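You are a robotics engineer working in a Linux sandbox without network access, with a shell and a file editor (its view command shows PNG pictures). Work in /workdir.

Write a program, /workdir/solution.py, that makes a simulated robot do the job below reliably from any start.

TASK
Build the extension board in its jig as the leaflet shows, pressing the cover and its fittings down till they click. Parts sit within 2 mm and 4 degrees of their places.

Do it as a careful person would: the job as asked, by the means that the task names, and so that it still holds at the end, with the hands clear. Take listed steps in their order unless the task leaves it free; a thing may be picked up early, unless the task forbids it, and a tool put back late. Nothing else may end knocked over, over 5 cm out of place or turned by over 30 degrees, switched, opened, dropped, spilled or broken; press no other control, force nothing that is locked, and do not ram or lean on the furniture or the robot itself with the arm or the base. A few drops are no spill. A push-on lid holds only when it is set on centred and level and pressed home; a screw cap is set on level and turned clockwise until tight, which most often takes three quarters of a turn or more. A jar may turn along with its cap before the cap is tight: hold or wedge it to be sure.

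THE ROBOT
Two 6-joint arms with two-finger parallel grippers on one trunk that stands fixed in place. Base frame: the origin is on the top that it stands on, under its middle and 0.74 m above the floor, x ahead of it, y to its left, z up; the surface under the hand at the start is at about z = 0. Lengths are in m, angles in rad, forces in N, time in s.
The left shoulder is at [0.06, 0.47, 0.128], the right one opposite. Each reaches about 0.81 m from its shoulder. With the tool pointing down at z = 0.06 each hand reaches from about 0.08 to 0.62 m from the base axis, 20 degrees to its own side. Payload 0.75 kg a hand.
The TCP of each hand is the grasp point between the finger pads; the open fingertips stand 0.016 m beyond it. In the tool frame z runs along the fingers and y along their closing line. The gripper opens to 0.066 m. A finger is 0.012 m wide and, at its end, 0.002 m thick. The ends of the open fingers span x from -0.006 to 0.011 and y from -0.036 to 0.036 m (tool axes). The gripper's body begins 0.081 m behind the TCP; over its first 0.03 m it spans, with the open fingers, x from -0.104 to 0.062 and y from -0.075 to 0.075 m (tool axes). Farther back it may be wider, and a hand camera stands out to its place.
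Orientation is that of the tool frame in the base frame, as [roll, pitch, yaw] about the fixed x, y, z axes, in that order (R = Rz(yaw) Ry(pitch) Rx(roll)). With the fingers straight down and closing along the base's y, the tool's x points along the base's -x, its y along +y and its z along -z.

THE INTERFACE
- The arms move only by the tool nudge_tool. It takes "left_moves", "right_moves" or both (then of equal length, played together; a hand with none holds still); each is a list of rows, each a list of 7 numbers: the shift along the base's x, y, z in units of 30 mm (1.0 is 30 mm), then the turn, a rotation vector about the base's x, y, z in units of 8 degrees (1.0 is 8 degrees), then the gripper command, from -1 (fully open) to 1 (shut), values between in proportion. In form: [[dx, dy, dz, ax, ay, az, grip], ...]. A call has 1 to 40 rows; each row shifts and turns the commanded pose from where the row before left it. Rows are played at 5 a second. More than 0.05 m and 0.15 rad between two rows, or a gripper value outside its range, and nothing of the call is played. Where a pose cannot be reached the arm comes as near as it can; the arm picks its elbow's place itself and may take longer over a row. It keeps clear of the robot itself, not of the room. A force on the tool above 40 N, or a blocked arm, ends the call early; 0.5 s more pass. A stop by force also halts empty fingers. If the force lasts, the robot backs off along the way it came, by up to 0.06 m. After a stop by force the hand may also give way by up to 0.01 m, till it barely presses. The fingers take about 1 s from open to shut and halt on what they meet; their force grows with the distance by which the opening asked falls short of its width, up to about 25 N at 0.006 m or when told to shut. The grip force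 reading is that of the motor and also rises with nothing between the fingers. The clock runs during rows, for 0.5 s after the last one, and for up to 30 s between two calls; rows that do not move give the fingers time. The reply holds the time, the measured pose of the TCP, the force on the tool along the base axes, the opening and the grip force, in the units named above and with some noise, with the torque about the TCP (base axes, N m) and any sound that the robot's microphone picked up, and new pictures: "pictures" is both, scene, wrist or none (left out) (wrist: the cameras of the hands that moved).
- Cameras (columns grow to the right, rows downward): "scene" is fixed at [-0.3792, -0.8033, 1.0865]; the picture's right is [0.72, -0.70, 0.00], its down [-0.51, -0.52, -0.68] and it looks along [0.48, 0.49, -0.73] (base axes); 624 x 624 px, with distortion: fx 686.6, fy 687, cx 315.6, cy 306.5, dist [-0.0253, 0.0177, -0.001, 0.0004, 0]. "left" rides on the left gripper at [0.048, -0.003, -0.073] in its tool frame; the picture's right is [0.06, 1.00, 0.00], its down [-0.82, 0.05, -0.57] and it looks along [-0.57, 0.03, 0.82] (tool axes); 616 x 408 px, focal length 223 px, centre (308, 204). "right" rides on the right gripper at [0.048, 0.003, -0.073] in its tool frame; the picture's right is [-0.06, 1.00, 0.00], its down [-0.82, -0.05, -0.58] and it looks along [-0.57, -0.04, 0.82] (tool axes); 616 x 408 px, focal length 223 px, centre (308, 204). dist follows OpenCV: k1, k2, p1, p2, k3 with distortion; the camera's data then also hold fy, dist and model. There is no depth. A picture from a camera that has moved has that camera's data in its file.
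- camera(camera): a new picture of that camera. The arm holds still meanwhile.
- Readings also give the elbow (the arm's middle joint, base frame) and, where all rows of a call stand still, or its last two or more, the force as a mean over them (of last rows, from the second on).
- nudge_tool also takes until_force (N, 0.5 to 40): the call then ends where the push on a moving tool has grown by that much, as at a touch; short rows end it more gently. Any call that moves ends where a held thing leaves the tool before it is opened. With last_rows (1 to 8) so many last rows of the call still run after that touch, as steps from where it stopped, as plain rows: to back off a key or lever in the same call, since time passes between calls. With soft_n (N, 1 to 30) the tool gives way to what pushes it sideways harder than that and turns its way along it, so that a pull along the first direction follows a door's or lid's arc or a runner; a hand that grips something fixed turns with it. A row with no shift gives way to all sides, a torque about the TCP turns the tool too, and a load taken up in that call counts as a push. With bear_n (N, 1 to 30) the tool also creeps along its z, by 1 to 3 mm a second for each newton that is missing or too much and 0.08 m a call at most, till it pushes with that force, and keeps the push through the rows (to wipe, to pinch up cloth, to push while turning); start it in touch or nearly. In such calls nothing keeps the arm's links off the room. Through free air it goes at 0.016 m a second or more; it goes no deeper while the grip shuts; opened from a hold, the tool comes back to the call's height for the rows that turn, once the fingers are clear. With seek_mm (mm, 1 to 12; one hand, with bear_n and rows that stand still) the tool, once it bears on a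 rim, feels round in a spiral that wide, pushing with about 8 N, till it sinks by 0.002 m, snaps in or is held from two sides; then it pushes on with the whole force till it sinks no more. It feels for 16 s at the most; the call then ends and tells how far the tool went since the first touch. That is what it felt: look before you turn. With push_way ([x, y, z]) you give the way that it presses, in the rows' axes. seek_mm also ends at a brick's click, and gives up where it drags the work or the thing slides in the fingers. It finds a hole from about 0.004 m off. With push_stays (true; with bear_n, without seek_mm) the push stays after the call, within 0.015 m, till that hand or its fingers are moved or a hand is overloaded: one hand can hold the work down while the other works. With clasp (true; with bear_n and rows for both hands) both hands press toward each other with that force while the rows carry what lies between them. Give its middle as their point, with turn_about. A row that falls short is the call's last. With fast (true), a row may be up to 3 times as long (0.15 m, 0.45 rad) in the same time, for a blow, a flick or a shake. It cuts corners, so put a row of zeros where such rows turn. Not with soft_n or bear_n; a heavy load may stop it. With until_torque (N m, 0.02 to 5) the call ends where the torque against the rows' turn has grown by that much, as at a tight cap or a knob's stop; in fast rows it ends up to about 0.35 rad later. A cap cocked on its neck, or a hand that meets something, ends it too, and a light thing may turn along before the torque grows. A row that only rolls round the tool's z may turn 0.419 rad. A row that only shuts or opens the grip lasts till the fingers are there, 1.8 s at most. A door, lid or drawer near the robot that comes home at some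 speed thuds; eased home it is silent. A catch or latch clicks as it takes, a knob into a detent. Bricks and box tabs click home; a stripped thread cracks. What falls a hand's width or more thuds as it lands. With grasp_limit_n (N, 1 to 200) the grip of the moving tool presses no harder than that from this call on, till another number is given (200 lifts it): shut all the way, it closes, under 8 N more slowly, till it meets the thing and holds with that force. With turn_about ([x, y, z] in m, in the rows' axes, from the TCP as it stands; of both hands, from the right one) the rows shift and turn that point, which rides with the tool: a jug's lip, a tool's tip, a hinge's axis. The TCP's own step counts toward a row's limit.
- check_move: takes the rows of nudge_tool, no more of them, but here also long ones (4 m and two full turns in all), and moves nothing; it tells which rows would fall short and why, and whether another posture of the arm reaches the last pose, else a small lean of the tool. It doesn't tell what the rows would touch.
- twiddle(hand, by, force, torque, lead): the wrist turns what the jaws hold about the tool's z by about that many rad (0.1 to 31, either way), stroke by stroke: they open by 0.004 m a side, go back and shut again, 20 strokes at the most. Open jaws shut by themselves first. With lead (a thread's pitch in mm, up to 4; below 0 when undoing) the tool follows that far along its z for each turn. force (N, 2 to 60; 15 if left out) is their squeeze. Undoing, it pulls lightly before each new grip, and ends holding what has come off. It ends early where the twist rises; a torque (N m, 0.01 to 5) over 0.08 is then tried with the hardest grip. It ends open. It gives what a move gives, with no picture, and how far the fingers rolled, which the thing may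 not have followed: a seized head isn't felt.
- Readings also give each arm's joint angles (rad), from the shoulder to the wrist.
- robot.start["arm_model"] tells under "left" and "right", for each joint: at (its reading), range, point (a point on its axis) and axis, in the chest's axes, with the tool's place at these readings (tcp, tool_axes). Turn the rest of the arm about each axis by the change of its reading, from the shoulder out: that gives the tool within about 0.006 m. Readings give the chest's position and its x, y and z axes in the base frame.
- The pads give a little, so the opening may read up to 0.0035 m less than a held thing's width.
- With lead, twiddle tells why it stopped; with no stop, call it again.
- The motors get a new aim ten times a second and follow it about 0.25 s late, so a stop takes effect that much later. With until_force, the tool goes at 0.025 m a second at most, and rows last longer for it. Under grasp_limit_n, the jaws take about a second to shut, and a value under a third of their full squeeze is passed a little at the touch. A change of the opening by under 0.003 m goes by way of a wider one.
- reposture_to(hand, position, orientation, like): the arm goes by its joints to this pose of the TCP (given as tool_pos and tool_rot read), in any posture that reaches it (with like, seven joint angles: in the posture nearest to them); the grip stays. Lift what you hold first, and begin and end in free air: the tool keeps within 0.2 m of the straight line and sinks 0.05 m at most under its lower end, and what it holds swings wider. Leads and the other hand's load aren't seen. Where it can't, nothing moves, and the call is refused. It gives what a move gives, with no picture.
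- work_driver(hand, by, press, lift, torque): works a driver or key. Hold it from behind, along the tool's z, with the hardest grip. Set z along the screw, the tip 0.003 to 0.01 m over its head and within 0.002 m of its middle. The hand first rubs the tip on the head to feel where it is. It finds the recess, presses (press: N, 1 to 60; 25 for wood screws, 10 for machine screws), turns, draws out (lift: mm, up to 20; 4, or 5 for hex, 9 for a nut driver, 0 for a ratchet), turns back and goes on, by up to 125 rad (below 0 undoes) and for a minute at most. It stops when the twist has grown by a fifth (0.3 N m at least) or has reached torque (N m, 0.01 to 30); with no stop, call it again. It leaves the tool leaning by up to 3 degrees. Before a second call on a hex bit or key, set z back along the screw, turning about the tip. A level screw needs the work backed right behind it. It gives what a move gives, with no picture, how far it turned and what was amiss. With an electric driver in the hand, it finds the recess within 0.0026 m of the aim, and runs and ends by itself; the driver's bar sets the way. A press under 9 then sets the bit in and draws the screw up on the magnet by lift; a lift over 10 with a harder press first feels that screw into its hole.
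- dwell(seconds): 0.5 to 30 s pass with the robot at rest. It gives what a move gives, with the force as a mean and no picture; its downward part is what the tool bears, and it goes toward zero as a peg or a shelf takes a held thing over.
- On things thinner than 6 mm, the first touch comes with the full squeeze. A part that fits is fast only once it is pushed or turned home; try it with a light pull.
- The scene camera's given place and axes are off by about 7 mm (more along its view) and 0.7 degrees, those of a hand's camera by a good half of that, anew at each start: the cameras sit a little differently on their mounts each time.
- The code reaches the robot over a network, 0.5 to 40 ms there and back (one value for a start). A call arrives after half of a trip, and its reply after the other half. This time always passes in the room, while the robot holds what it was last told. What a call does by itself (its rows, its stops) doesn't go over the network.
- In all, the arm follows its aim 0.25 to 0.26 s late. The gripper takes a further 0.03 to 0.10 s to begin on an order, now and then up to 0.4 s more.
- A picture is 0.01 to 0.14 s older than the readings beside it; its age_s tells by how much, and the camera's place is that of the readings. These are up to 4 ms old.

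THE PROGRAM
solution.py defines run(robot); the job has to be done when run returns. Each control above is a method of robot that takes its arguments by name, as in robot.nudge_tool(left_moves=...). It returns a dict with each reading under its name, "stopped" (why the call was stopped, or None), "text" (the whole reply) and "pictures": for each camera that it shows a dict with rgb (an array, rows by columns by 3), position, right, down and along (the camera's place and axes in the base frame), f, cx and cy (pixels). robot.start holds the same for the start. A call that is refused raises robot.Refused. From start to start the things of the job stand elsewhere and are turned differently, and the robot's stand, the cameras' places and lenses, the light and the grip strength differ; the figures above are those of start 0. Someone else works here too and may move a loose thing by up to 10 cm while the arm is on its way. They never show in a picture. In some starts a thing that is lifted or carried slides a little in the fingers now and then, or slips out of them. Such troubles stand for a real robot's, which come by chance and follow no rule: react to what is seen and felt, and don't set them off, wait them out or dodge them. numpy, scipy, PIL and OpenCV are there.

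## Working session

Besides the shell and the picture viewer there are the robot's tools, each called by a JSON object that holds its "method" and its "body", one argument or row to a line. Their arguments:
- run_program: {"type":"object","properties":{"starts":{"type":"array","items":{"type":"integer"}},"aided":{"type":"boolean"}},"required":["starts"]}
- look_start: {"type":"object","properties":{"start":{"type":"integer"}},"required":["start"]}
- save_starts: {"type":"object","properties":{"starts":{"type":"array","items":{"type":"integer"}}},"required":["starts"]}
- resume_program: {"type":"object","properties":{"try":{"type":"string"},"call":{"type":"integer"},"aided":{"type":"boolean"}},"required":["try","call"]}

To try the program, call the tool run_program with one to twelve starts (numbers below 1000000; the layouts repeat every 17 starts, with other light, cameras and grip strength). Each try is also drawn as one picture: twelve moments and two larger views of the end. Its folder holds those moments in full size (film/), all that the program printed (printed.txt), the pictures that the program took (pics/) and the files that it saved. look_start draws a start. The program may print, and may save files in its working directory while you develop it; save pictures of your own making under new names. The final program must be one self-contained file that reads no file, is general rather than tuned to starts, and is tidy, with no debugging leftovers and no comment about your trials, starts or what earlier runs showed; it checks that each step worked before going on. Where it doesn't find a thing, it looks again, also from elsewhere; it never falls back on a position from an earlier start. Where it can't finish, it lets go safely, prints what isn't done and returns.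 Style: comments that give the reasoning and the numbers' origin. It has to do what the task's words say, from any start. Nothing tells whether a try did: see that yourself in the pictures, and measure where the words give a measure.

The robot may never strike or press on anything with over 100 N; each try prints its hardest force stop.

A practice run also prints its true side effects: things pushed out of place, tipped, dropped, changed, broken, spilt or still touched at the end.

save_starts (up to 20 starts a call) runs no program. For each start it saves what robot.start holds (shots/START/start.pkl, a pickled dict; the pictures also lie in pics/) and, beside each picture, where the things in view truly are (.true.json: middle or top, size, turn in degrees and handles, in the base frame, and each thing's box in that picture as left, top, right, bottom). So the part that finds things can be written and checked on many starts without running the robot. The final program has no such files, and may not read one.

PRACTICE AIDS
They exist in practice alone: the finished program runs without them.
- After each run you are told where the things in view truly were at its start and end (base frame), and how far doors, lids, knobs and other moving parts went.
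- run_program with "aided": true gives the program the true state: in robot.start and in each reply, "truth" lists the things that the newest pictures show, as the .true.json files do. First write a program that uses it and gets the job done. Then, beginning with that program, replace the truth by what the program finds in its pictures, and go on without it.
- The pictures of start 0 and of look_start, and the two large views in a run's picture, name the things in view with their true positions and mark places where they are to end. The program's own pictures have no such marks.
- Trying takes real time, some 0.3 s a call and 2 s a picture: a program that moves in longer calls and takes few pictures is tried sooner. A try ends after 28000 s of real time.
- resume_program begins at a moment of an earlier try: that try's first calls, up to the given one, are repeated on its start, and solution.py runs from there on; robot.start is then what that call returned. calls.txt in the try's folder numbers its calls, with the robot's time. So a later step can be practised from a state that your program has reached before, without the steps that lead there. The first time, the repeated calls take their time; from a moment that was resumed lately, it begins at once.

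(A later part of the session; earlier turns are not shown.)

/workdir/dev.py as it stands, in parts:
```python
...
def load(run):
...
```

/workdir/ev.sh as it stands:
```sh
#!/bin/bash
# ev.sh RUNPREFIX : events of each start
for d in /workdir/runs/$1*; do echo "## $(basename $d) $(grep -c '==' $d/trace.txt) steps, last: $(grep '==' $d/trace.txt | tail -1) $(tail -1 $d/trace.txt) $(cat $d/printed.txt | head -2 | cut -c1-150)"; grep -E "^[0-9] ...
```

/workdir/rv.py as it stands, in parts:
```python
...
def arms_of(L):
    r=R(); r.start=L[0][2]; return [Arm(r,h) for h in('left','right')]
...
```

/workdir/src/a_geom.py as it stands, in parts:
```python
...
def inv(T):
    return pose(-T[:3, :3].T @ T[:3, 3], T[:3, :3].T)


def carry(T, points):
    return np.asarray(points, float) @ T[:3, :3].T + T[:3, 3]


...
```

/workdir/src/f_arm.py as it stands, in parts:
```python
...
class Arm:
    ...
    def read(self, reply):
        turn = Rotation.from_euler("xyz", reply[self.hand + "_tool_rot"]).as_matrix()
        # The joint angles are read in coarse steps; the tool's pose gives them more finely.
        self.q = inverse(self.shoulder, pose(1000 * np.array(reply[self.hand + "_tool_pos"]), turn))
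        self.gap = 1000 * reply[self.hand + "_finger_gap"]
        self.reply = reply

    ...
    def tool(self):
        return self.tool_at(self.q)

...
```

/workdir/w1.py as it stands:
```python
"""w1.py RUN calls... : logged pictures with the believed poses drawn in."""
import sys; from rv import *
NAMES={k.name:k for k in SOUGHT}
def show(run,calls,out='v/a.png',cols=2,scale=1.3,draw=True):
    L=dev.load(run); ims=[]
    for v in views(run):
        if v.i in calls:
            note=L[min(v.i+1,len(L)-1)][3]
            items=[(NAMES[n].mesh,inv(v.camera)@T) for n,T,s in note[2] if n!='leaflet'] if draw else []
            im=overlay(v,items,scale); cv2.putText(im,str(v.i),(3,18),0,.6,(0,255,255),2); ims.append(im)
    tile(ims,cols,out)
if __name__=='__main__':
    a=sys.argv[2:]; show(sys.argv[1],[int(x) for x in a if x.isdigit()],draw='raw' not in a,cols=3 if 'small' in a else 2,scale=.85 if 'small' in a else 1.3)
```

```bash
cd /workdir && ./ev.sh 021
```

```text
## 021_start17 30 steps, last: 902 == end 2178.80 903 end 186.94 
36 EV seek None (-0.00 -0.00 -0.00)
39 EV adrift [-12.1 -6.0 22.1 -5.7 26.2 -2.0]
48 EV setback red strip lift the right arm was stopped in row 6 (right hand): the held thing left the tool; the commanded pose is now the measured one
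50 EV adrift [-0.8 -6.0 1.2 -1.1 -0.5 -1.2]
80 EV slid
142 EV setback cover carry the right arm was stopped in row 24 (right hand): the held thing left the tool; the commanded pose is now the measured one
144 EV adrift [-0.9 -12.4 9.6 0.8 -4.7 -2.2]
265 EV setback socket press the socket does not click
277 EV slid
291 EV seek None (0.00 0.00 0.00)
291 EV blocked socket
292 EV adrift [-2.0 -4.1 2.0 -9.5 -4.4 0.0]
293 EV slid
304 EV setback socket insert the right arm was stopped in row 4 (right hand): the force on the tool passed its limit at 43 N (the readings are from af
## 021_start18 16 steps, last: 56 == end 151.30 57 end 41.89 Stopped because the shell cannot be taken where it lies. Not built in: shell, red strip, green strip, black strip, terminal block, cover, socket, sock
18 lost to overlap shell [231.8 225.4 0.0]
18 EV setback shell close the shell is not where it was
31 EV setback shell carry the left arm was stopped in row 14 (left hand): the held thing left the tool; the commanded pose is now the measured one
33 EV adrift [1.6 16.1 -16.2 -3.8 5.6 0.9]
34 EV setback shell open the shell cannot be taken where it lies
36 EV setback shell recover the shell cannot be taken where it lies
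38 EV setback shell recover the shell cannot be taken where it lies
40 EV setback shell recover the shell cannot be taken where it lies
42 EV setback shell recover the shell cannot be taken where it lies
44 EV setback shell recover the shell cannot be taken where it lies
46 EV setback shell recover the shell cannot be taken where it lies
48 EV setback shell recover the shell cannot be taken where it lies
50 EV setback shell recover the shell cannot be taken where it lies
52 EV setback shell recover the shell cannot be taken where it lies
## 021_start19 20 steps, last: 170 == end 501.40 171 end 73.09 Stopped because the terminal block is not where it was. Not built in: terminal block, cover, socket, socket, socket, socket, switch, pilot lens, fuse 
2 lost to overlap fuse holder [366.7 171.5 0.0]
48 EV seek and): it sank and bears again, or is (0.00 -0.00 -0.00)
51 EV adrift [-1.4 15.5 11.5 2.1 6.9 -3.1]
117 EV setback terminal block hover the terminal block is not where it was
121 EV setback terminal block hover the terminal block is not where it was
125 EV setback terminal block hover the terminal block is not where it was
129 EV setback terminal block hover the terminal block is not where it was
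133 EV setback terminal block hover the terminal block is not where it was
137 EV setback terminal block hover the terminal block is not where it was
142 EV setback terminal block hover the terminal block is not where it was
146 EV setback terminal block hover the terminal block is not where it was
150 EV setback terminal block hover the terminal block is not where it was
154 EV setback terminal block hover the terminal block is not where it was
158 EV setback terminal block hover the terminal block is not where it was
## 021_start20 31 steps, last: 936 == end 2778.90 937 end 164.08 Stopped because the black strip is not where it was. Not built in: black strip, terminal block, cover, socket, socket, socket, socket, switch, pilot l
10 lost red strip 0.25 1.00 [327.2 -276.5 5.0]
36 EV setback shell descend the fingers do not get down beside the shell
79 EV slid
116 EV seek None (0.00 0.00 0.00)
116 EV blocked green strip
117 EV adrift [10.9 3.9 -0.5 4.2 10.8 6.8]
130 EV seek None (0.00 0.00 -0.00)
130 EV blocked green strip
131 EV adrift [8.7 -9.7 10.1 3.6 7.3 -2.1]
142 EV seek None (0.00 -0.00 -0.00)
142 EV blocked green strip
143 EV adrift [11.1 -7.6 9.7 5.0 5.2 -7.8]
150 EV seek None (0.00 0.00 0.00)
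150 EV blocked green strip
```

```bash
cd /workdir && grep -E "^[0-9]+ (EV|==)" runs/021_start17/trace.txt | grep -v adrift | cut -c1-130 | sed -n 12,80p
```

```text
142 EV setback cover carry the right arm was stopped in row 24 (right hand): the held thing left the tool; the commanded pose is n
142 == cover 343.40
179 == socket 343.40
207 == socket 343.40
232 == socket 343.40
265 EV setback socket press the socket does not click
265 == socket 343.40
277 EV slid
291 EV seek None (0.00 0.00 0.00)
291 EV blocked socket
293 EV slid
304 EV setback socket insert the right arm was stopped in row 4 (right hand): the force on the tool passed its limit at 43 N (the 
304 == socket 343.40
334 EV seek None (0.01 -0.01 0.00)
334 EV blocked socket
336 EV slid
348 EV seek None (0.00 -0.00 -0.00)
348 EV blocked socket
350 EV slid
361 EV setback socket insert the right arm was stopped in row 6 (right hand): the force on the tool passed its limit at 43 N (the 
361 == socket 343.40
400 EV seek hand): it sank and bears again, or i (-0.01 0.00 0.00)
400 EV blocked socket
402 EV slid
411 EV setback socket insert the right arm was stopped in row 8 (right hand): the force on the tool passed its limit at 44 N (the 
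411 == socket 343.40
444 EV seek None (-0.00 0.00 0.00)
444 EV blocked socket
446 EV slid
457 EV setback socket insert the right arm was stopped in row 5 (right hand): the force on the tool passed its limit at 44 N (the 
457 == socket 343.40
482 EV setback socket open the socket had to be put down and taken another way
482 == socket 343.40
516 EV setback socket press the socket does not click
516 == socket 343.40
550 EV setback socket press the socket does not click
550 == socket 343.40
587 EV setback socket press the socket does not click
587 == socket 343.40
600 EV slid
605 EV seek hand): it sank and bears again, or i (0.00 -0.01 -0.01)
609 == socket 343.40
634 EV slid
634 EV blocked socket
642 EV seek None (0.00 0.00 0.00)
642 EV blocked socket
653 EV seek None (-0.00 0.00 0.00)
653 EV blocked socket
660 EV seek None (-0.00 0.00 0.00)
660 EV blocked socket
661 EV setback socket insert the socket does not go in
661 == socket 343.40
691 == switch 343.40
712 EV setback switch verify the switch does not lie in its place
712 == switch 1682.80
744 == pilot lens 1746.80
754 EV slid
755 EV slid
770 == fuse holder 1797.80
779 EV slid
789 EV seek None (-0.00 0.00 0.00)
789 EV blocked fuse holder
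797 EV seek None (-0.00 0.00 -0.00)
797 EV blocked fuse holder
804 EV seek None (-0.00 0.00 -0.00)
804 EV blocked fuse holder
811 EV seek None (-0.00 -0.00 -0.00)
811 EV blocked fuse holder
812 EV setback fuse holder insert the fuse holder does not go in
```

```bash
cd /workdir && awk '$1>=236 && $1<=304' runs/021_start17/trace.txt | grep -v -E " (fit|reject|reg|board|home) " | cut -c1-140
```

```text
239 grasp 45.00 [0.1 1.3 0.8 -0.2 -0.0 0.3] -0.63
239 hand 0.66 0.66 249 [-0.4 -0.0 0.0 0.0 -0.1 -0.1] [-0.4 -0.0 0.0 0.1 -0.1 -0.2] 45.00
239 truth [-2.4 0.6 1.1 -0.2 0.0 0.2]
240 hand 0.63 0.63 250 [-0.1 0.0 -0.1 0.0 -0.1 -0.0] [-0.1 0.1 -0.1 0.2 -0.0 -0.1] 45.00
240 truth [-2.0 0.8 0.7 -0.1 0.0 0.4]
241 hand 0.59 0.60 220 [-0.3 -0.0 0.2 -0.0 0.9 -0.0] [-0.5 -0.1 0.3 -0.4 1.5 0.2] 45.00
241 truth [-0.8 1.0 -0.4 0.2 0.0 1.1]
242 hand 0.61 0.61 220 [-0.1 -0.1 0.1 -0.0 0.4 0.1] [-0.1 -0.1 0.2 -0.2 0.6 0.1] 45.00
242 truth [-0.6 1.1 -0.8 0.1 1.0 0.3]
245 over [-0.4 0.1 15.2 -0.0 0.1 -0.1]
247 in [-0.4 -0.4 2.4 -0.0 0.1 -0.1] ()
248 hand 0.61 0.61 214 [0.2 0.1 -0.0 0.0 -0.3 -0.1] [0.4 0.0 0.2 0.0 -0.7 -0.1] 45.00
248 truth [-1.0 0.7 -0.4 0.1 1.0 0.3]
250 seat socket 0.63 0.66 217 [-0.2 -0.3 2.6 0.0 1.2 -0.1] [-0.6 -0.3 2.5 0.1 2.6 -0.0]
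250 truth [-1.1 1.0 1.1 0.1 2.0 0.1]
256 press 3 [0.0 0.6 2.1] ()
257 press 7 [0.0 0.7 2.2] ()
258 press 11 [0.0 0.7 2.1] ()
259 press 16 [0.1 0.6 2.0] ()
260 press 0 [0.2 0.4 2.4] ()
261 press 7 [0.2 0.4 2.2] ()
262 press 16 [0.1 0.4 2.0] ()
263 press 22 [0.2 0.4 1.9] ()
265 EV setback socket press the socket does not click
265 == socket 343.40
268 plan socket right 1.18 58 [439.3 -342.0 0.0] [4.0 0.0 -26.5 -0.0 -0.0 -180.0] [250.3 -78.0 39.1]
269 plan socket right 0.17 58 [437.0 -342.9 0.0] [4.0 0.0 -26.5 -0.0 -0.0 -180.0] [250.4 -79.0 39.0]
270 plan socket right 0.17 58 [436.9 -342.6 0.0] [4.0 0.0 -26.5 -0.0 -0.0 -180.0] [250.4 -79.0 39.0]
274 grasp 45.00 [-0.5 0.8 0.6 -0.1 -0.0 -0.0] 1.07
274 hand 0.51 0.51 252 [0.6 -0.1 0.5 -0.0 0.6 -0.0] [0.7 -0.1 0.7 0.1 0.7 -0.0] 45.00
274 truth [-0.7 -0.4 -2.1 0.2 0.0 0.6]
275 hand 0.55 0.56 249 [-0.9 -0.1 -0.9 0.1 -1.4 0.2] [-1.2 -0.0 -1.5 0.1 -1.1 0.2] 45.00
275 truth [-0.5 -0.6 -0.9 -1.0 0.0 0.7]
276 hand 0.59 0.58 224 [0.0 0.3 -0.1 0.1 -0.2 -0.0] [0.1 0.3 -0.0 0.3 -0.3 -0.1] 45.00
276 truth [-0.4 -0.1 1.1 -0.8 1.0 0.1]
277 hand 0.48 0.62 223 [0.3 -0.0 0.3 0.1 -0.5 -0.3] [0.2 -0.2 1.5 -0.2 3.7 -0.0] 45.00
277 EV slid
277 truth [-0.8 0.7 -1.1 -0.8 1.0 3.6]
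286 over [-1.0 -0.1 17.0 0.1 0.3 0.0]
290 in [-4.7 0.7 10.2 0.5 1.0 0.1] (pop, snap)
291 EV seek None (0.00 0.00 0.00)
291 in [-4.6 0.7 10.5 0.0 -0.6 -0.1] (pop, snap)
291 EV blocked socket
292 EV adrift [-2.0 -4.1 2.0 -9.5 -4.4 0.0]
293 hand 0.34 0.64 188 [-0.6 -0.4 -0.1 0.0 1.0 -0.1] [1.3 -0.0 8.8 0.1 2.1 -0.0] 43.20
293 EV slid
293 truth [-0.5 -0.3 -0.2 -0.2 1.0 1.8]
302 over [0.5 0.2 19.6 0.1 0.0 -0.4]
304 EV setback socket insert the right arm was stopped in row 4 (right hand): the force on the tool passed its limit at 43 N (the readings a
304 == socket 343.40
```

```bash
cd /workdir && export OMP_NUM_THREADS=1 && cat > lg.py <<'E'
"""lg.py RUN from to [name]: readings per call"""
import sys; from rv import *
L=dev.load(sys.argv[1]); nm=sys.argv[4] if len(sys.argv)>4 else None
for i in range(int(sys.argv[2]),int(sys.argv[3])+1):
    n,k,r,note=L[i]; h='left' if 'left_moves' in k else 'right'; rows=np.array(k[h+'_moves'])
    P=np.array(r[h+'_tool_pos'])*1000
    ts=[(t['centre'],t['yaw'],t['tilt']) for t in r.get('truth') or () if nm and nm in t['name']]
    ts=ts and min(ts,key=lambda t:np.linalg.norm(1000*np.array(t[0])-P))
    print(i,note[1],len(rows),(rows[:,:3].sum(0)*30).round(1),P.round(1),r[h+'_contact_force'],round(r[h+'_finger_gap']*1000,1),r.get('heard') or '',ts or '')
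E
python lg.py 021_start17 245 266 socket; python w1.py 021_start17 248 250 266 277 raw
```

```text
245 insert 8 [ 0.  -0.2  0.2] [250.7 -76.5  78.1] [0.7, -0.8, 1.9] 45.0  ([0.25, -0.078, 0.064], -90.0, 1)
246 insert 6 [-0.  0. -6.] [250.  -76.9  71.4] [1.5, 1.8, 3.2] 45.0  ([0.249, -0.078, 0.057], -90.0, 2)
247 insert 6 [ 0.  -0.  -6.1] [250.2 -76.6  65.4] [0.2, 0.7, 4.6] 45.0  ([0.249, -0.078, 0.051], -90.0, 1)
248 insert 1 [0. 0. 0.] [250.2 -76.6  65.3] [1.3, 0.7, 4.7] 45.0  ([0.249, -0.078, 0.051], -90.0, 1)
249 open 2 [0. 0. 0.] [250.2 -76.5  65.4] [0.8, 1.3, 0.6] 52.0  ([0.249, -0.078, 0.05], -90.0, 2)
250 verify 5 [ 1.6  4.5 35.5] [249.6 -76.1  86.3] [1.4, 0.8, -4.4] 52.0  ([0.249, -0.078, 0.05], -90.0, 2)
251 press 5 [0. 0. 0.] [250.2 -76.4  87.5] [1.0, -0.5, -3.9] 0.0  ([0.249, -0.078, 0.05], -90.0, 2)
252 press 8 [ -1.6  -4.  -22.1] [251.1 -76.5  79.4] [0.7, 0.4, 3.0] 0.0  ([0.249, -0.078, 0.05], -90.0, 2)
253 press 5 [-0.  -0.  -5.9] [251.  -76.1  74.3] [2.0, 0.5, 5.6] 0.0  ([0.249, -0.078, 0.05], -90.0, 2)
254 press 2 [ 0.  -0.  -0.8] [251.  -76.   74.2] [2.2, 2.0, 6.6] 0.0  ([0.249, -0.078, 0.05], -90.0, 2)
255 press 2 [-0.  -0.  -0.7] [251. -76.  74.] [2.8, 1.8, 8.1] 0.0  ([0.249, -0.078, 0.05], -90.0, 3)
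256 press 3 [-0.6 -1.1 -3.1] [251.  -76.2  73.8] [0.7, -2.0, 11.3] 0.0  ([0.25, -0.078, 0.05], -90.0, 3)
257 press 3 [-0.8 -1.6 -4.2] [251.  -76.2  73.9] [-1.4, -3.4, 13.0] 0.0  ([0.25, -0.078, 0.05], -90.0, 4)
258 press 3 [-0.8 -1.6 -4.1] [251.  -76.2  73.8] [1.4, 3.2, 18.4] 0.0  ([0.25, -0.078, 0.05], -90.0, 4)
259 press 3 [-1.  -2.1 -5.1] [250.9 -76.3  73.7] [-0.5, -2.9, 21.7] 0.0  ([0.25, -0.078, 0.05], -90.0, 3)
260 press 3 [ 3.2  6.3 16.6] [250.7 -76.4  74.1] [0.2, -3.3, 4.8] 0.0  ([0.249, -0.078, 0.05], -90.0, 4)
261 press 3 [-1.4 -2.7 -7.3] [250.7 -76.4  73.9] [-1.4, -3.9, 12.2] 0.0  ([0.249, -0.078, 0.05], -90.0, 4)
262 press 3 [-1.8 -3.6 -9.3] [250.7 -76.4  73.7] [-1.1, -3.3, 19.9] 0.0  ([0.249, -0.078, 0.05], -90.0, 4)
263 press 3 [-1.3 -2.6 -6.1] [250.7 -76.5  73.6] [0.3, 0.8, 25.7] 0.0  ([0.249, -0.078, 0.05], -90.0, 3)
264 press 2 [ 4.5  9.  22.7] [250.5 -76.3  73.8] [-1.0, -3.2, 6.0] 0.0  ([0.249, -0.078, 0.05], -90.0, 3)
265 press 5 [ 1.2  3.9 48.9] [249.7 -76.2 105.6] [1.2, 0.4, -4.7] 0.0  ([0.249, -0.078, 0.05], -90.0, 1)
266 open 2 [0. 0. 0.] [249.8 -76.3 105.7] [0.7, 2.2, 0.7] 6.0  ([0.249, -0.078, 0.05], -90.0, 1)
```

View /workdir/v/a.png

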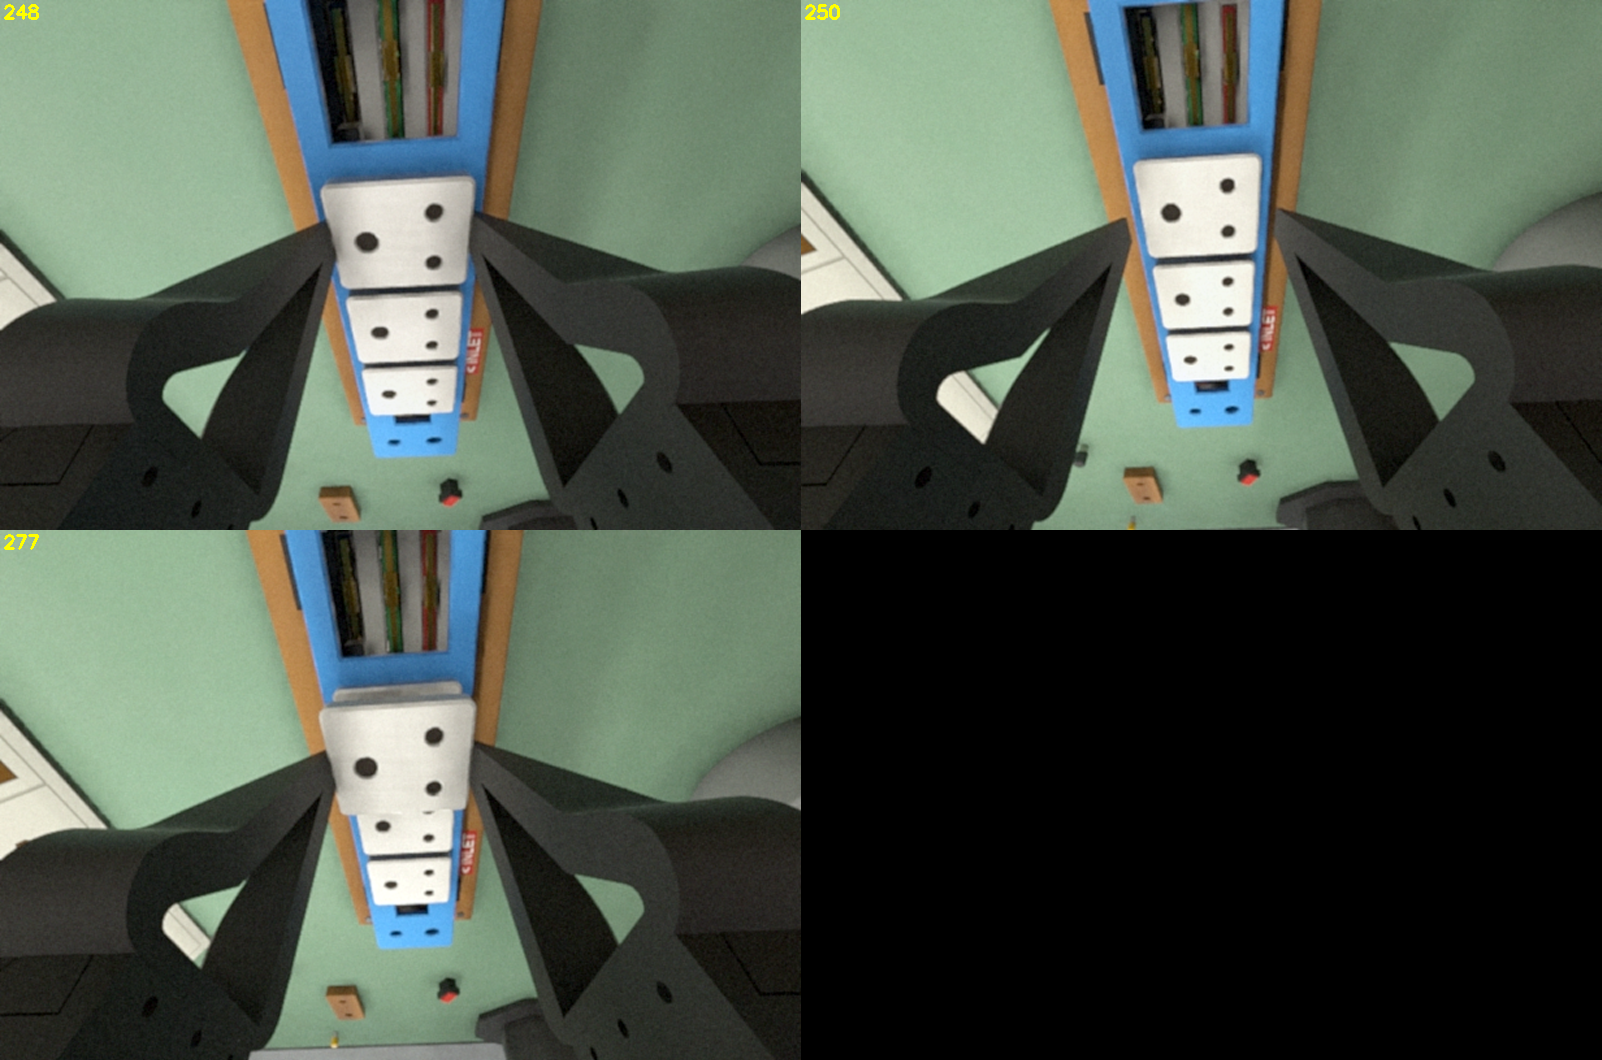

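```bash
cd /workdir && export OMP_NUM_THREADS=1 && grep -E "^[0-9]+ (press (3|22)|seat|in) " runs/021_start17/trace.txt | cut -c1-120 | awk '$1<236 || $1>480'; grep -A1 " seat " runs/021_start17/trace.txt | grep truth | head -6; python lg.py 021_start17 199 206 socket;  python lg.py 021_start17 505 512 socket; python lg.py 021_start17 603 608 socket
```

```text
35 in [0.2 0.4 8.2 0.1 -0.1 0.2] ()
36 in [2.6 0.4 0.3 -0.2 0.8 -0.1] ()
39 seat shell 0.67 0.67 450 [0.3 -0.1 0.0 -0.3 0.0 -0.0] [1.6 -0.2 -0.2 -1.1 0.2 -0.0]
68 in [-1.1 0.4 2.0 0.1 0.4 0.0] ()
71 seat red strip 0.46 0.48 421 [-0.4 0.0 0.8 -0.9 -0.2 0.2] [2.8 -0.1 6.9 -1.4 -2.6 0.1]
85 in [-0.3 -0.0 0.1 -0.1 0.0 -0.2] ()
88 seat green strip 0.37 0.37 386 [1.4 -0.0 -0.8 0.7 0.4 -0.2] [3.0 0.1 1.8 1.5 -0.8 -0.3]
103 in [-0.6 -0.2 0.1 0.1 -0.0 -0.2] ()
106 seat black strip 0.43 0.48 358 [-0.2 -0.1 0.7 0.9 0.4 -0.2] [-0.0 0.7 4.2 4.8 0.2 0.1]
123 in [0.0 -0.2 -0.1 0.1 0.1 -0.0] ()
126 seat terminal block 0.44 0.44 179 [0.6 0.0 0.6 -0.1 0.0 -0.1] [1.4 -0.0 1.6 -0.9 -1.6 0.2]
169 in [-0.1 -0.5 2.5 0.1 0.3 -0.1] ()
172 seat cover 0.37 0.37 450 [-0.2 -1.1 1.0 0.2 0.0 -0.2] [1.0 -2.0 1.7 -1.9 -0.2 -0.3]
177 press 3 [-16.5 0.2 2.0] (snap)
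198 in [-0.2 0.4 2.8 0.1 0.2 -0.2] ()
201 seat socket 0.61 0.62 213 [0.2 0.6 2.4 0.7 0.0 -0.1] [0.2 1.0 2.8 1.6 -0.1 -0.1]
205 press 3 [0.4 -1.1 0.9] (snap)
223 in [-0.2 -0.2 1.8 -0.0 -0.1 -0.1] ()
226 seat socket 0.69 0.70 212 [-0.7 -0.1 1.5 0.0 -0.7 0.0] [-0.6 -0.1 1.5 0.1 -0.9 0.0]
230 press 3 [0.2 -0.2 0.6] (snap)
499 in [-0.3 0.0 2.2 0.1 0.1 -0.1] ()
502 seat socket 0.61 0.61 214 [-0.1 -0.1 0.7 0.1 0.4 0.1] [-0.2 -0.0 0.7 0.2 0.7 0.1]
507 press 3 [-0.2 0.3 0.2] ()
514 press 22 [-0.1 0.3 -0.0] ()
533 in [-0.7 0.3 2.6 0.1 -0.0 -0.0] ()
536 seat socket 0.74 0.74 206 [-0.4 0.1 0.7 0.1 -0.5 -0.1] [-0.2 0.1 0.6 0.3 -1.0 -0.0]
541 press 3 [-0.2 0.1 1.0] ()
548 press 22 [0.0 0.1 0.8] ()
570 in [-0.2 0.2 2.1 0.2 -0.0 -0.1] ()
573 seat socket 0.66 0.66 216 [0.1 -0.0 0.7 0.3 0.5 0.1] [-0.0 0.1 0.6 0.6 0.7 0.0]
578 press 3 [-0.1 -0.4 1.1] ()
585 press 22 [0.1 -0.4 0.9] ()
604 in [-1.9 -0.0 9.7 0.2 0.5 -0.0] (pop)
605 in [9.5 2.8 -1.5 -0.2 0.2 0.5] (pop snap)
608 seat socket 0.13 0.18 197 [-1.1 1.9 3.2 -0.6 0.5 -0.4] [0.5 3.4 7.7 1.9 1.2 -0.5]
609 seat socket 0.12 0.19 165 [-1.4 1.7 1.0 -0.4 -0.2 -0.2] [0.5 3.2 8.3 0.8 1.4 -0.3]
633 in [-1.5 -0.6 3.2 0.0 0.2 0.1] ()
641 in [-0.3 0.4 7.5 0.0 -0.0 -0.0] ()
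642 in [-1.7 0.3 7.5 -0.0 -1.4 -2.5] ()
652 in [-0.1 0.2 8.1 0.1 0.1 -0.1] ()
653 in [-0.7 -1.5 8.6 0.8 -1.1 -2.1] ()
659 in [-0.2 0.2 8.0 0.1 0.2 -0.1] ()
660 in [-0.9 -3.5 8.3 0.2 -0.7 -2.4] ()
682 in [-0.5 -0.5 2.4 0.1 0.0 0.2] ()
685 seat socket 0.62 0.62 217 [0.2 -0.3 1.9 0.1 0.3 0.0] [0.2 -0.2 2.0 0.3 0.4 -0.0]
689 press 3 [0.1 0.3 0.5] (snap)
708 in [1.9 1.3 6.1 0.6 -0.7 -0.2] ()
711 seat switch 0.20 0.21 171 [-0.9 -0.5 1.7 0.1 -0.1 0.3] [0.5 -1.1 2.7 -2.0 -4.2 1.3]
712 seat switch 0.24 0.25 141 [-1.3 -0.6 0.9 0.1 -0.3 -0.1] [-0.4 -0.9 1.3 -0.7 -3.4 -0.4]
734 in [-0.0 0.1 2.9 0.0 -0.2 -0.3] ()
737 seat switch 0.59 0.62 141 [-0.6 -0.5 2.0 0.1 -0.3 -0.1] [0.1 -0.6 2.4 -0.3 -2.3 -0.3]
742 press 3 [2.7 1.5 2.9] (snap)
759 in [0.1 0.4 2.0 -0.0 -0.0 -0.1] ()
762 seat pilot lens 0.52 0.53 55 [-0.7 0.4 0.8 0.2 -0.0 0.0] [-0.8 0.5 1.1 0.9 0.2 0.1]
767 press 3 [0.8 -0.1 2.0] ()
788 in [0.9 -0.3 6.3 0.1 -0.2 -0.3] ()
789 in [1.7 -4.4 6.7 1.6 -0.6 0.7] ()
796 in [0.6 0.8 7.7 0.2 -0.1 -0.2] ()
797 in [0.1 -0.5 7.2 -0.3 -0.3 -1.4] ()
803 in [0.4 0.6 7.4 0.2 -0.6 -0.2] ()
804 in [0.1 -1.1 6.6 -0.5 -0.7 -1.2] ()
810 in [0.7 0.5 7.5 0.2 -0.2 -0.2] ()
811 in [2.2 -0.2 6.5 -0.7 0.3 -0.7] ()
835 in [1.1 -0.6 6.4 -0.2 -0.1 -0.3] ()
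836 in [-3.8 0.0 2.9 -0.7 -1.3 -0.4] ()
847 in [0.2 -0.4 4.7 -0.1 -0.2 -0.3] ()
848 in [-2.8 -1.0 5.2 -0.3 -1.6 0.6] ()
856 in [0.3 -0.6 4.5 -0.2 -0.0 -0.2] ()
857 in [-3.2 -1.4 5.1 -0.3 -1.5 0.8] ()
865 in [0.2 0.1 4.6 -0.1 -0.1 -0.1] ()
866 in [-2.6 -0.8 5.3 -0.4 -1.7 0.7] ()
892 in [-0.5 -0.2 0.8 0.1 0.2 0.1] ()
895 seat fuse holder 0.54 0.59 43 [-0.6 0.1 -0.9 -0.0 -0.2 -0.0] [-0.5 -0.3 -2.3 -1.9 -3.0 -0.4]
899 press 3 [0.4 0.2 1.1] ()
39 truth [0.1 1.5 0.5 0.2 0.0 0.8]
71 truth [-0.1 1.8 0.7 -0.1 0.0 0.2]
88 truth [-1.2 -3.4 4.5 -0.0 3.0 0.1]
106 truth [-1.3 1.0 0.4 0.2 0.0 0.1]
126 truth [-0.1 0.4 0.2 -0.1 0.0 0.2]
172 truth [-2.0 -0.7 1.1 0.0 0.0 0.1]
199 insert 1 [0. 0. 0.] [245.7  13.1  64.7] [0.8, 0.2, 3.6] 39.0  ([0.25, 0.014, 0.05], -90.0, 0)
200 open 2 [0. 0. 0.] [245.3  12.6  64.9] [-1.8, -6.0, -1.0] 46.0  ([0.25, 0.014, 0.05], -90.0, 0)
201 verify 5 [ 1.1  3.2 41.4] [244.9  13.1  87.1] [0.9, 0.4, -4.4] 46.0  ([0.25, 0.014, 0.05], -90.0, 0)
202 press 5 [0. 0. 0.] [244.6  14.1  89.5] [1.8, 4.9, -2.0] 0.0  ([0.25, 0.014, 0.05], -90.0, 0)
203 press 8 [  0.5  -3.2 -26. ] [246.7  13.4  80.6] [1.2, 0.6, 2.8] 0.0  ([0.25, 0.014, 0.05], -90.0, 0)
204 press 6 [-0. -0. -6.] [246.3  13.4  73.4] [-0.4, -0.7, 2.4] 0.0  ([0.25, 0.014, 0.05], -90.0, 0)
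205 press 3 [-0.5 -1.2 -4.2] [245.9  12.8  72. ] [-2.1, -7.2, 2.9] 0.0 snap ([0.25, 0.014, 0.049], -90.0, 0)
206 press 2 [0.5 1.2 4.2] [245.9  12.9  72. ] [1.2, 1.6, 7.5] 0.0  ([0.25, 0.014, 0.049], -90.0, 0)
505 press 6 [-0. -0. -6.] [250.6 -75.7  74.7] [0.8, 0.2, 2.5] 0.0  ([0.25, -0.077, 0.049], -90.0, 0)
506 press 2 [ 0.   0.  -0.7] [250.7 -75.4  74.2] [1.4, 0.3, 2.3] 0.0  ([0.25, -0.077, 0.049], -90.0, 0)
507 press 3 [-0.6 -1.2 -3.2] [250.4 -75.8  72.4] [-0.4, -3.2, 4.3] 0.0  ([0.25, -0.078, 0.049], -90.0, 0)
508 press 3 [-0.8 -1.6 -4.2] [250.4 -75.8  72.4] [-0.6, -1.2, 8.5] 0.0  ([0.25, -0.078, 0.049], -90.0, 0)
509 press 3 [-0.8 -1.7 -4.2] [250.4 -75.9  72.3] [0.3, -1.8, 12.0] 0.0  ([0.25, -0.078, 0.049], -90.0, 0)
510 press 3 [-1.1 -2.2 -5.2] [250.4 -75.9  72.3] [0.6, 0.0, 17.4] 0.0  ([0.25, -0.078, 0.049], -90.0, 0)
511 press 3 [ 3.3  6.7 16.7] [250.3 -75.8  72.4] [-0.5, 0.3, 3.5] 0.0  ([0.25, -0.078, 0.049], -90.0, 0)
512 press 3 [-1.4 -2.8 -7.4] [250.4 -75.8  72.4] [0.7, -2.0, 8.8] 0.0  ([0.25, -0.078, 0.049], -90.0, 0)
603 insert 6 [-0. -0. -6.] [250.6 -79.3  82.1] [0.5, 0.7, 5.4] 45.0  ([0.25, -0.083, 0.067], -90.0, 7)
604 insert 5 [ 0.   0.  -5.3] [250.8 -78.1  81.6] [1.3, 0.5, 11.1] 45.0  ([0.25, -0.082, 0.066], -90.0, 7)
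605 insert 2 [0. 0. 0.] [253.8 -89.4  70.4] [-0.5, 1.8, 1.0] 45.0 snap ([0.253, -0.093, 0.055], -90.0, 3)
606 insert 1 [0. 0. 0.] [253.8 -89.3  70.4] [0.4, 1.8, 0.9] 45.0  ([0.253, -0.093, 0.055], -90.0, 3)
607 open 2 [0. 0. 0.] [253.3 -88.9  70.6] [0.0, 2.2, 2.8] 51.8  ([0.252, -0.092, 0.055], -90.0, 2)
608 verify 4 [ 2.2  6.1 33.7] [254.9 -84.8  94.7] [-0.8, 0.3, -3.7] 52.0  ([0.252, -0.092, 0.055], -90.0, 2)
```

```bash
cd /workdir && export OMP_NUM_THREADS=1 && awk '$1>=40 && $1<=106' runs/021_start17/trace.txt | grep -E " (hand|truth|EV|grasp|over|in|==) " | cut -c1-140; python lg.py 021_start17 76 88 green
```

```text
46 grasp 7.00 [0.2 0.3 0.1 -0.0 0.0 0.3] 2.27
46 hand 0.20 0.20 350 [0.4 0.1 -0.1 0.0 0.1 -0.1] [-0.0 0.1 -0.9 0.1 0.4 -0.1] 7.00
46 truth [-0.5 1.3 -1.8 -0.3 0.0 0.0]
48 EV setback red strip lift the right arm was stopped in row 6 (right hand): the held thing left the tool; the commanded pose is now the me
48 == red strip 148.80
50 EV adrift [-0.8 -6.0 1.2 -1.1 -0.5 -1.2]
58 grasp 7.00 [0.4 -0.2 0.2 0.2 -0.0 0.2] 0.00
58 hand 0.22 0.23 382 [0.3 -0.0 -0.0 -0.1 -0.0 -0.2] [-1.3 0.1 -2.7 0.2 0.4 -0.2] 7.00
58 truth [-0.4 2.4 -4.3 0.2 1.0 2.0]
59 hand 0.23 0.25 390 [0.3 0.3 -0.2 0.1 0.0 -0.1] [-6.8 0.4 -11.2 0.3 2.3 -0.1] 7.00
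59 truth [-0.3 2.4 -4.5 -0.1 1.0 2.1]
60 hand 0.41 0.46 411 [-1.1 0.4 -0.5 0.2 0.5 -0.4] [-4.9 0.6 -7.8 -0.1 3.5 -0.3] 7.00
60 truth [-2.3 1.9 -4.0 0.0 1.0 0.6]
61 hand 0.38 0.44 345 [-0.5 -0.3 -0.7 -0.1 0.5 0.2] [0.6 -0.2 -7.7 -0.3 3.1 0.1] 7.00
61 truth [-0.5 1.1 -3.2 -0.0 1.0 0.5]
65 over [0.3 0.1 9.7 -0.1 -0.1 0.1]
68 in [-1.1 0.4 2.0 0.1 0.4 0.0] ()
69 hand 0.33 0.40 346 [-0.1 -0.3 0.1 -0.1 -0.0 0.1] [4.2 -0.5 2.6 -0.9 -0.6 0.1] 7.00
69 truth [-0.4 1.2 -3.3 0.0 0.0 0.4]
71 truth [-0.1 1.8 0.7 -0.1 0.0 0.2]
71 == green strip 148.80
78 grasp 7.00 [-0.9 -0.5 0.2 -0.0 -0.1 0.2] 2.90
78 hand 0.33 0.33 450 [0.6 -0.3 0.1 -0.2 -0.3 0.1] [3.9 -0.3 4.9 -0.1 -2.5 0.1] 7.00
78 truth [-0.5 0.7 -3.5 -0.4 1.0 0.4]
79 hand 0.23 0.24 450 [-0.2 0.1 -0.1 0.1 0.2 -0.0] [-2.8 0.2 -3.9 0.1 1.9 -0.0] 7.00
79 truth [-0.0 0.5 -2.5 -0.4 1.0 0.4]
80 hand 0.38 0.52 450 [-0.2 0.4 -0.1 0.5 0.1 -0.0] [-5.6 0.7 -12.4 0.6 2.9 -0.0] 7.00
80 EV slid
80 truth [-1.1 -3.9 8.0 -0.1 1.0 2.9]
81 hand 0.50 0.49 437 [0.0 -0.1 -0.0 0.1 -0.0 0.0] [-0.2 -0.1 -0.3 0.3 -0.0 0.0] 7.00
81 truth [-0.6 -3.3 7.3 0.1 3.0 0.3]
83 over [0.1 0.1 12.0 -0.1 0.0 -0.2]
85 in [-0.3 -0.0 0.1 -0.1 0.0 -0.2] ()
86 hand 0.36 0.37 435 [-0.6 0.2 0.1 0.1 0.0 -0.3] [1.0 0.2 3.0 0.5 -1.0 -0.3] 7.00
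86 truth [-0.2 -3.8 8.1 0.4 2.0 0.2]
88 truth [-1.2 -3.4 4.5 -0.0 3.0 0.1]
88 == black strip 148.80
94 grasp 7.00 [-0.5 0.2 0.2 -0.2 -0.0 0.2] 0.45
94 hand 0.24 0.25 444 [-0.3 -0.2 0.3 -0.0 0.1 0.2] [-0.3 -0.2 0.7 -0.1 -0.0 0.1] 7.00
94 truth [-0.3 -0.0 -1.0 0.3 0.0 0.2]
95 hand 0.42 0.46 450 [-0.2 0.1 0.3 0.1 0.3 0.3] [-0.7 0.3 -7.8 0.3 1.1 0.3] 7.00
95 truth [-0.6 -0.8 -0.6 -0.0 0.0 0.3]
96 hand 0.46 0.50 438 [0.2 0.1 -0.4 0.2 -0.3 -0.2] [-0.4 0.3 -12.4 0.7 0.0 -0.2] 7.00
96 truth [-1.0 0.8 -0.7 -0.1 0.0 0.5]
97 hand 0.45 0.44 438 [-0.3 -0.2 -0.1 0.1 0.0 0.0] [-0.6 0.0 -8.9 0.4 -0.5 -0.0] 7.00
97 truth [-0.1 0.0 -0.8 -0.2 0.0 0.1]
101 over [-0.3 0.2 11.6 -0.1 -0.1 -0.2]
103 in [-0.6 -0.2 0.1 0.1 -0.0 -0.2] ()
104 hand 0.41 0.39 448 [0.8 0.0 0.5 -0.2 0.4 0.0] [1.4 -0.0 4.3 -0.5 -1.8 -0.1] 7.00
104 truth [-0.2 1.2 -0.3 0.2 1.0 0.4]
106 truth [-1.3 1.0 0.4 0.2 0.0 0.1]
106 == terminal block 148.80
76 descend 6 [-0.   0.  -6.6] [ 319.6 -356.1   36.6] [0.6, -0.4, 3.6] 20.0  ([0.32, -0.36, 0.017], -86.0, 0)
77 descend 2 [ 0.   0.  -0.6] [ 319.5 -356.1   36.4] [0.2, -0.4, 2.0] 20.0  ([0.32, -0.36, 0.017], -86.0, 0)
78 descend 3 [0. 0. 0.] [ 319.6 -356.2   36. ] [1.7, -0.7, 5.1] 7.0  ([0.32, -0.36, 0.016], -87.0, 1)
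79 lift 6 [ 5.5  2.8 42.8] [ 319.3 -354.9   69.9] [-0.7, -1.2, -3.9] 7.0  ([0.32, -0.359, 0.051], -87.0, 1)
80 carry 17 [-72.8 305.8   3.2] [251.3 -51.7  74.3] [-2.2, -8.8, -0.9] 7.0  ([0.25, -0.055, 0.054], -90.0, 1)
81 near 3 [ 0.6 -3.  -1.7] [251.5 -53.8  72.9] [-4.6, -9.5, -0.1] 7.0  ([0.25, -0.058, 0.052], -90.0, 3)
82 insert 8 [ -1.9  -3.9 -11.7] [252.6 -55.6  65.3] [1.2, -0.6, 2.2] 7.0  ([0.251, -0.06, 0.045], -90.0, 3)
83 insert 8 [-0.5  0.4  0.2] [252.1 -55.1  66.1] [1.5, 1.1, 3.8] 7.0  ([0.251, -0.059, 0.046], -90.0, 2)
84 insert 6 [-0.  0. -6.] [252.4 -54.1  59.8] [0.6, 0.3, 2.3] 7.0  ([0.251, -0.058, 0.04], -90.0, 2)
85 insert 5 [ 0.  -0.  -5.9] [251.9 -54.8  54.2] [1.0, 0.1, 2.4] 7.0  ([0.251, -0.059, 0.034], -90.0, 2)
86 insert 1 [0. 0. 0.] [251.9 -54.9  54. ] [1.5, 0.7, 3.2] 7.0  ([0.251, -0.059, 0.034], -90.0, 2)
87 open 2 [0. 0. 0.] [251.9 -55.   53.9] [1.2, -0.6, 3.4] 14.0  ([0.25, -0.059, 0.03], -90.0, 3)
88 verify 4 [ 2.1  4.8 26.5] [251.4 -54.   66.3] [1.5, 2.3, -3.6] 14.0  ([0.25, -0.059, 0.03], -90.0, 3)
```

```bash
cd /workdir && export OMP_NUM_THREADS=1 && cat > sl.py <<'E'
"""sl.py RUNS: true motion of held parts in the hand"""
import sys,glob; from rv import *
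for run in sorted(glob.glob('runs/'+sys.argv[1]+'*')):
    run=run[5:]; L=dev.load(run); arms=arms_of(L); seq={}
    for i,(n,k,r,note) in enumerate(L):
        if not note or 'refused' in r: continue
        for j,a in enumerate(arms):
            if note[3][j][2] is None or a.hand+'_moves' not in k:
                if note[3][j][2] is None and j in seq:
                    S=seq.pop(j); d=np.array([s[2] for s in S]); d=d-d[0]
                    big=[(s[0],s[1][:4],x.round(1).tolist()) for s,x in zip(S,d) if np.abs(x[:3]).max()>2.2 or abs(x[3])>2.5]
                    print(run,S[0][3],S[0][0],len(S),big[:2])
                continue
            if note[1] not in('lift','carry','near'): continue
            a.read(r); a.offsets=L[-1][3][3][j][0]
            ts=[t for t in r.get('truth') or () if t['name']==dev.NAMES.get(note[0],note[0])]
            if not ts: continue
            t=min(ts,key=lambda t:np.linalg.norm(1000*np.array(t['centre'])-a.tool[:3,3]))
            if j not in seq:
                a0=arms_of(L)[j]; a0.read(L[i-1][2]); a0.offsets=a.offsets
                t0=[t for t in L[i-1][2].get('truth') or () if t['name']==dev.NAMES.get(note[0],note[0])]
                seq[j]=[]
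                if t0:
                    t0=min(t0,key=lambda t:np.linalg.norm(1000*np.array(t['centre'])-a0.tool[:3,3])); seq[j].append((i-1,'grip',np.r_[carry(inv(a0.tool),1000*np.array(t0['centre'])),t0['tilt']],note[0]))
            seq[j].append((i,note[1],np.r_[carry(inv(a.tool),1000*np.array(t['centre'])),t['tilt']],note[0]))
E
python sl.py 021 | grep -v '\[\]$' | cut -c1-170 | head -30;  python sl.py 021 | wc -l
```

```text
021_start17 red strip 46 3 [(47, 'lift', [-0.6, 0.8, 34.6, 0.0]), (48, 'lift', [-0.7, 0.7, 34.5, 0.0])]
021_start17 cover 139 4 [(141, 'carr', [-17.2, -19.1, 37.8, 9.0]), (142, 'carr', [-17.0, -18.6, 37.9, 9.0])]
021_start17 cover 156 4 [(158, 'carr', [0.6, -0.3, 0.2, -8.0]), (159, 'near', [1.2, -0.2, 0.4, -8.0])]
021_start17 socket 187 4 [(189, 'carr', [0.4, -2.5, 1.2, 2.0]), (190, 'near', [0.0, -2.4, 0.5, 1.0])]
021_start17 socket 213 4 [(216, 'near', [-1.2, 2.9, -0.6, 1.0])]
021_start17 socket 274 5 [(276, 'carr', [-1.9, -0.6, -2.3, 1.0]), (293, 'near', [1.2, -0.3, -11.2, 1.0])]
021_start17 socket 319 6 [(336, 'near', [0.2, -0.7, -3.4, 1.0]), (350, 'near', [2.3, -0.6, -8.8, 0.0])]
021_start17 socket 383 5 [(402, 'near', [0.8, -0.5, -10.4, 1.0])]
021_start17 socket 428 5 [(431, 'near', [0.2, 0.2, -1.4, 3.0]), (446, 'near', [1.7, -0.5, -8.9, 0.0])]
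021_start17 socket 561 4 [(564, 'near', [-0.3, -0.0, 0.6, 3.0])]
021_start17 socket 615 7 [(636, 'near', [0.4, 0.8, -6.7, 10.0]), (644, 'near', [-0.0, 1.2, -6.8, 10.0])]
021_start17 switch 723 4 [(725, 'carr', [-0.3, -0.3, 1.0, -27.0]), (726, 'near', [0.1, 0.1, 0.5, -28.0])]
021_start17 pilot lens 752 4 [(754, 'carr', [0.2, -2.8, -1.8, 1.0]), (755, 'near', [-0.2, -2.5, -1.8, 5.0])]
021_start17 fuse holder 779 8 [(781, 'carr', [1.7, 1.1, -0.2, 8.0]), (782, 'carr', [1.5, 1.0, -0.6, 9.0])]
021_start17 fuse holder 827 7 [(829, 'carr', [1.1, 0.6, 1.5, 8.0]), (830, 'near', [1.9, -0.1, 1.4, 8.0])]
021_start18 shell 28 4 [(30, 'carr', [41.3, -61.0, 32.6, 19.0]), (31, 'carr', [41.0, -59.7, 32.9, 19.0])]
021_start19 red strip 58 4 [(60, 'carr', [1.5, -5.5, 8.8, 4.0]), (61, 'near', [1.2, -5.6, 9.8, 5.0])]
021_start19 black strip 102 4 [(104, 'carr', [7.1, -2.6, -2.3, 0.0]), (105, 'near', [7.1, -2.5, -2.1, 1.0])]
021_start20 shell 48 4 [(50, 'carr', [-0.5, 5.6, -0.2, 1.0]), (51, 'near', [-0.9, 6.1, -0.2, 1.0])]
021_start20 red strip 77 4 [(79, 'carr', [1.4, 6.2, -1.2, 0.0]), (80, 'near', [1.6, 5.9, -1.0, 3.0])]
021_start20 green strip 102 7 [(104, 'carr', [1.8, 5.6, -1.3, -1.0]), (105, 'near', [1.8, 5.3, -1.4, -1.0])]
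021_start20 green strip 227 7 [(241, 'near', [-2.3, -1.0, 0.7, 2.0])]
021_start20 green strip 288 7 [(324, 'near', [-2.8, -0.6, 0.7, 2.0])]
021_start20 green strip 349 7 [(352, 'near', [-2.3, -0.5, -0.1, 0.0]), (364, 'near', [-2.8, -0.4, 1.9, 1.0])]
021_start20 green strip 413 7 [(429, 'near', [-2.3, 2.0, -0.2, 2.0]), (450, 'near', [-2.9, 1.7, -0.5, 2.0])]
021_start20 green strip 478 7 [(501, 'near', [-2.0, 0.4, -0.0, 3.0])]
021_start20 green strip 593 7 [(620, 'near', [-1.5, 0.1, 0.7, 3.0])]
021_start20 green strip 658 7 [(668, 'near', [1.1, 0.8, 1.0, 3.0]), (678, 'near', [1.5, 0.9, 0.7, 4.0])]
021_start20 green strip 717 7 [(719, 'carr', [-2.2, -0.3, 3.4, 0.0]), (720, 'near', [-1.3, 0.0, 3.3, 0.0])]
021_start20 green strip 781 4 [(783, 'carr', [-2.7, -1.0, 5.0, 1.0]), (784, 'near', [-2.5, -0.7, 4.5, 2.0])]
49
```

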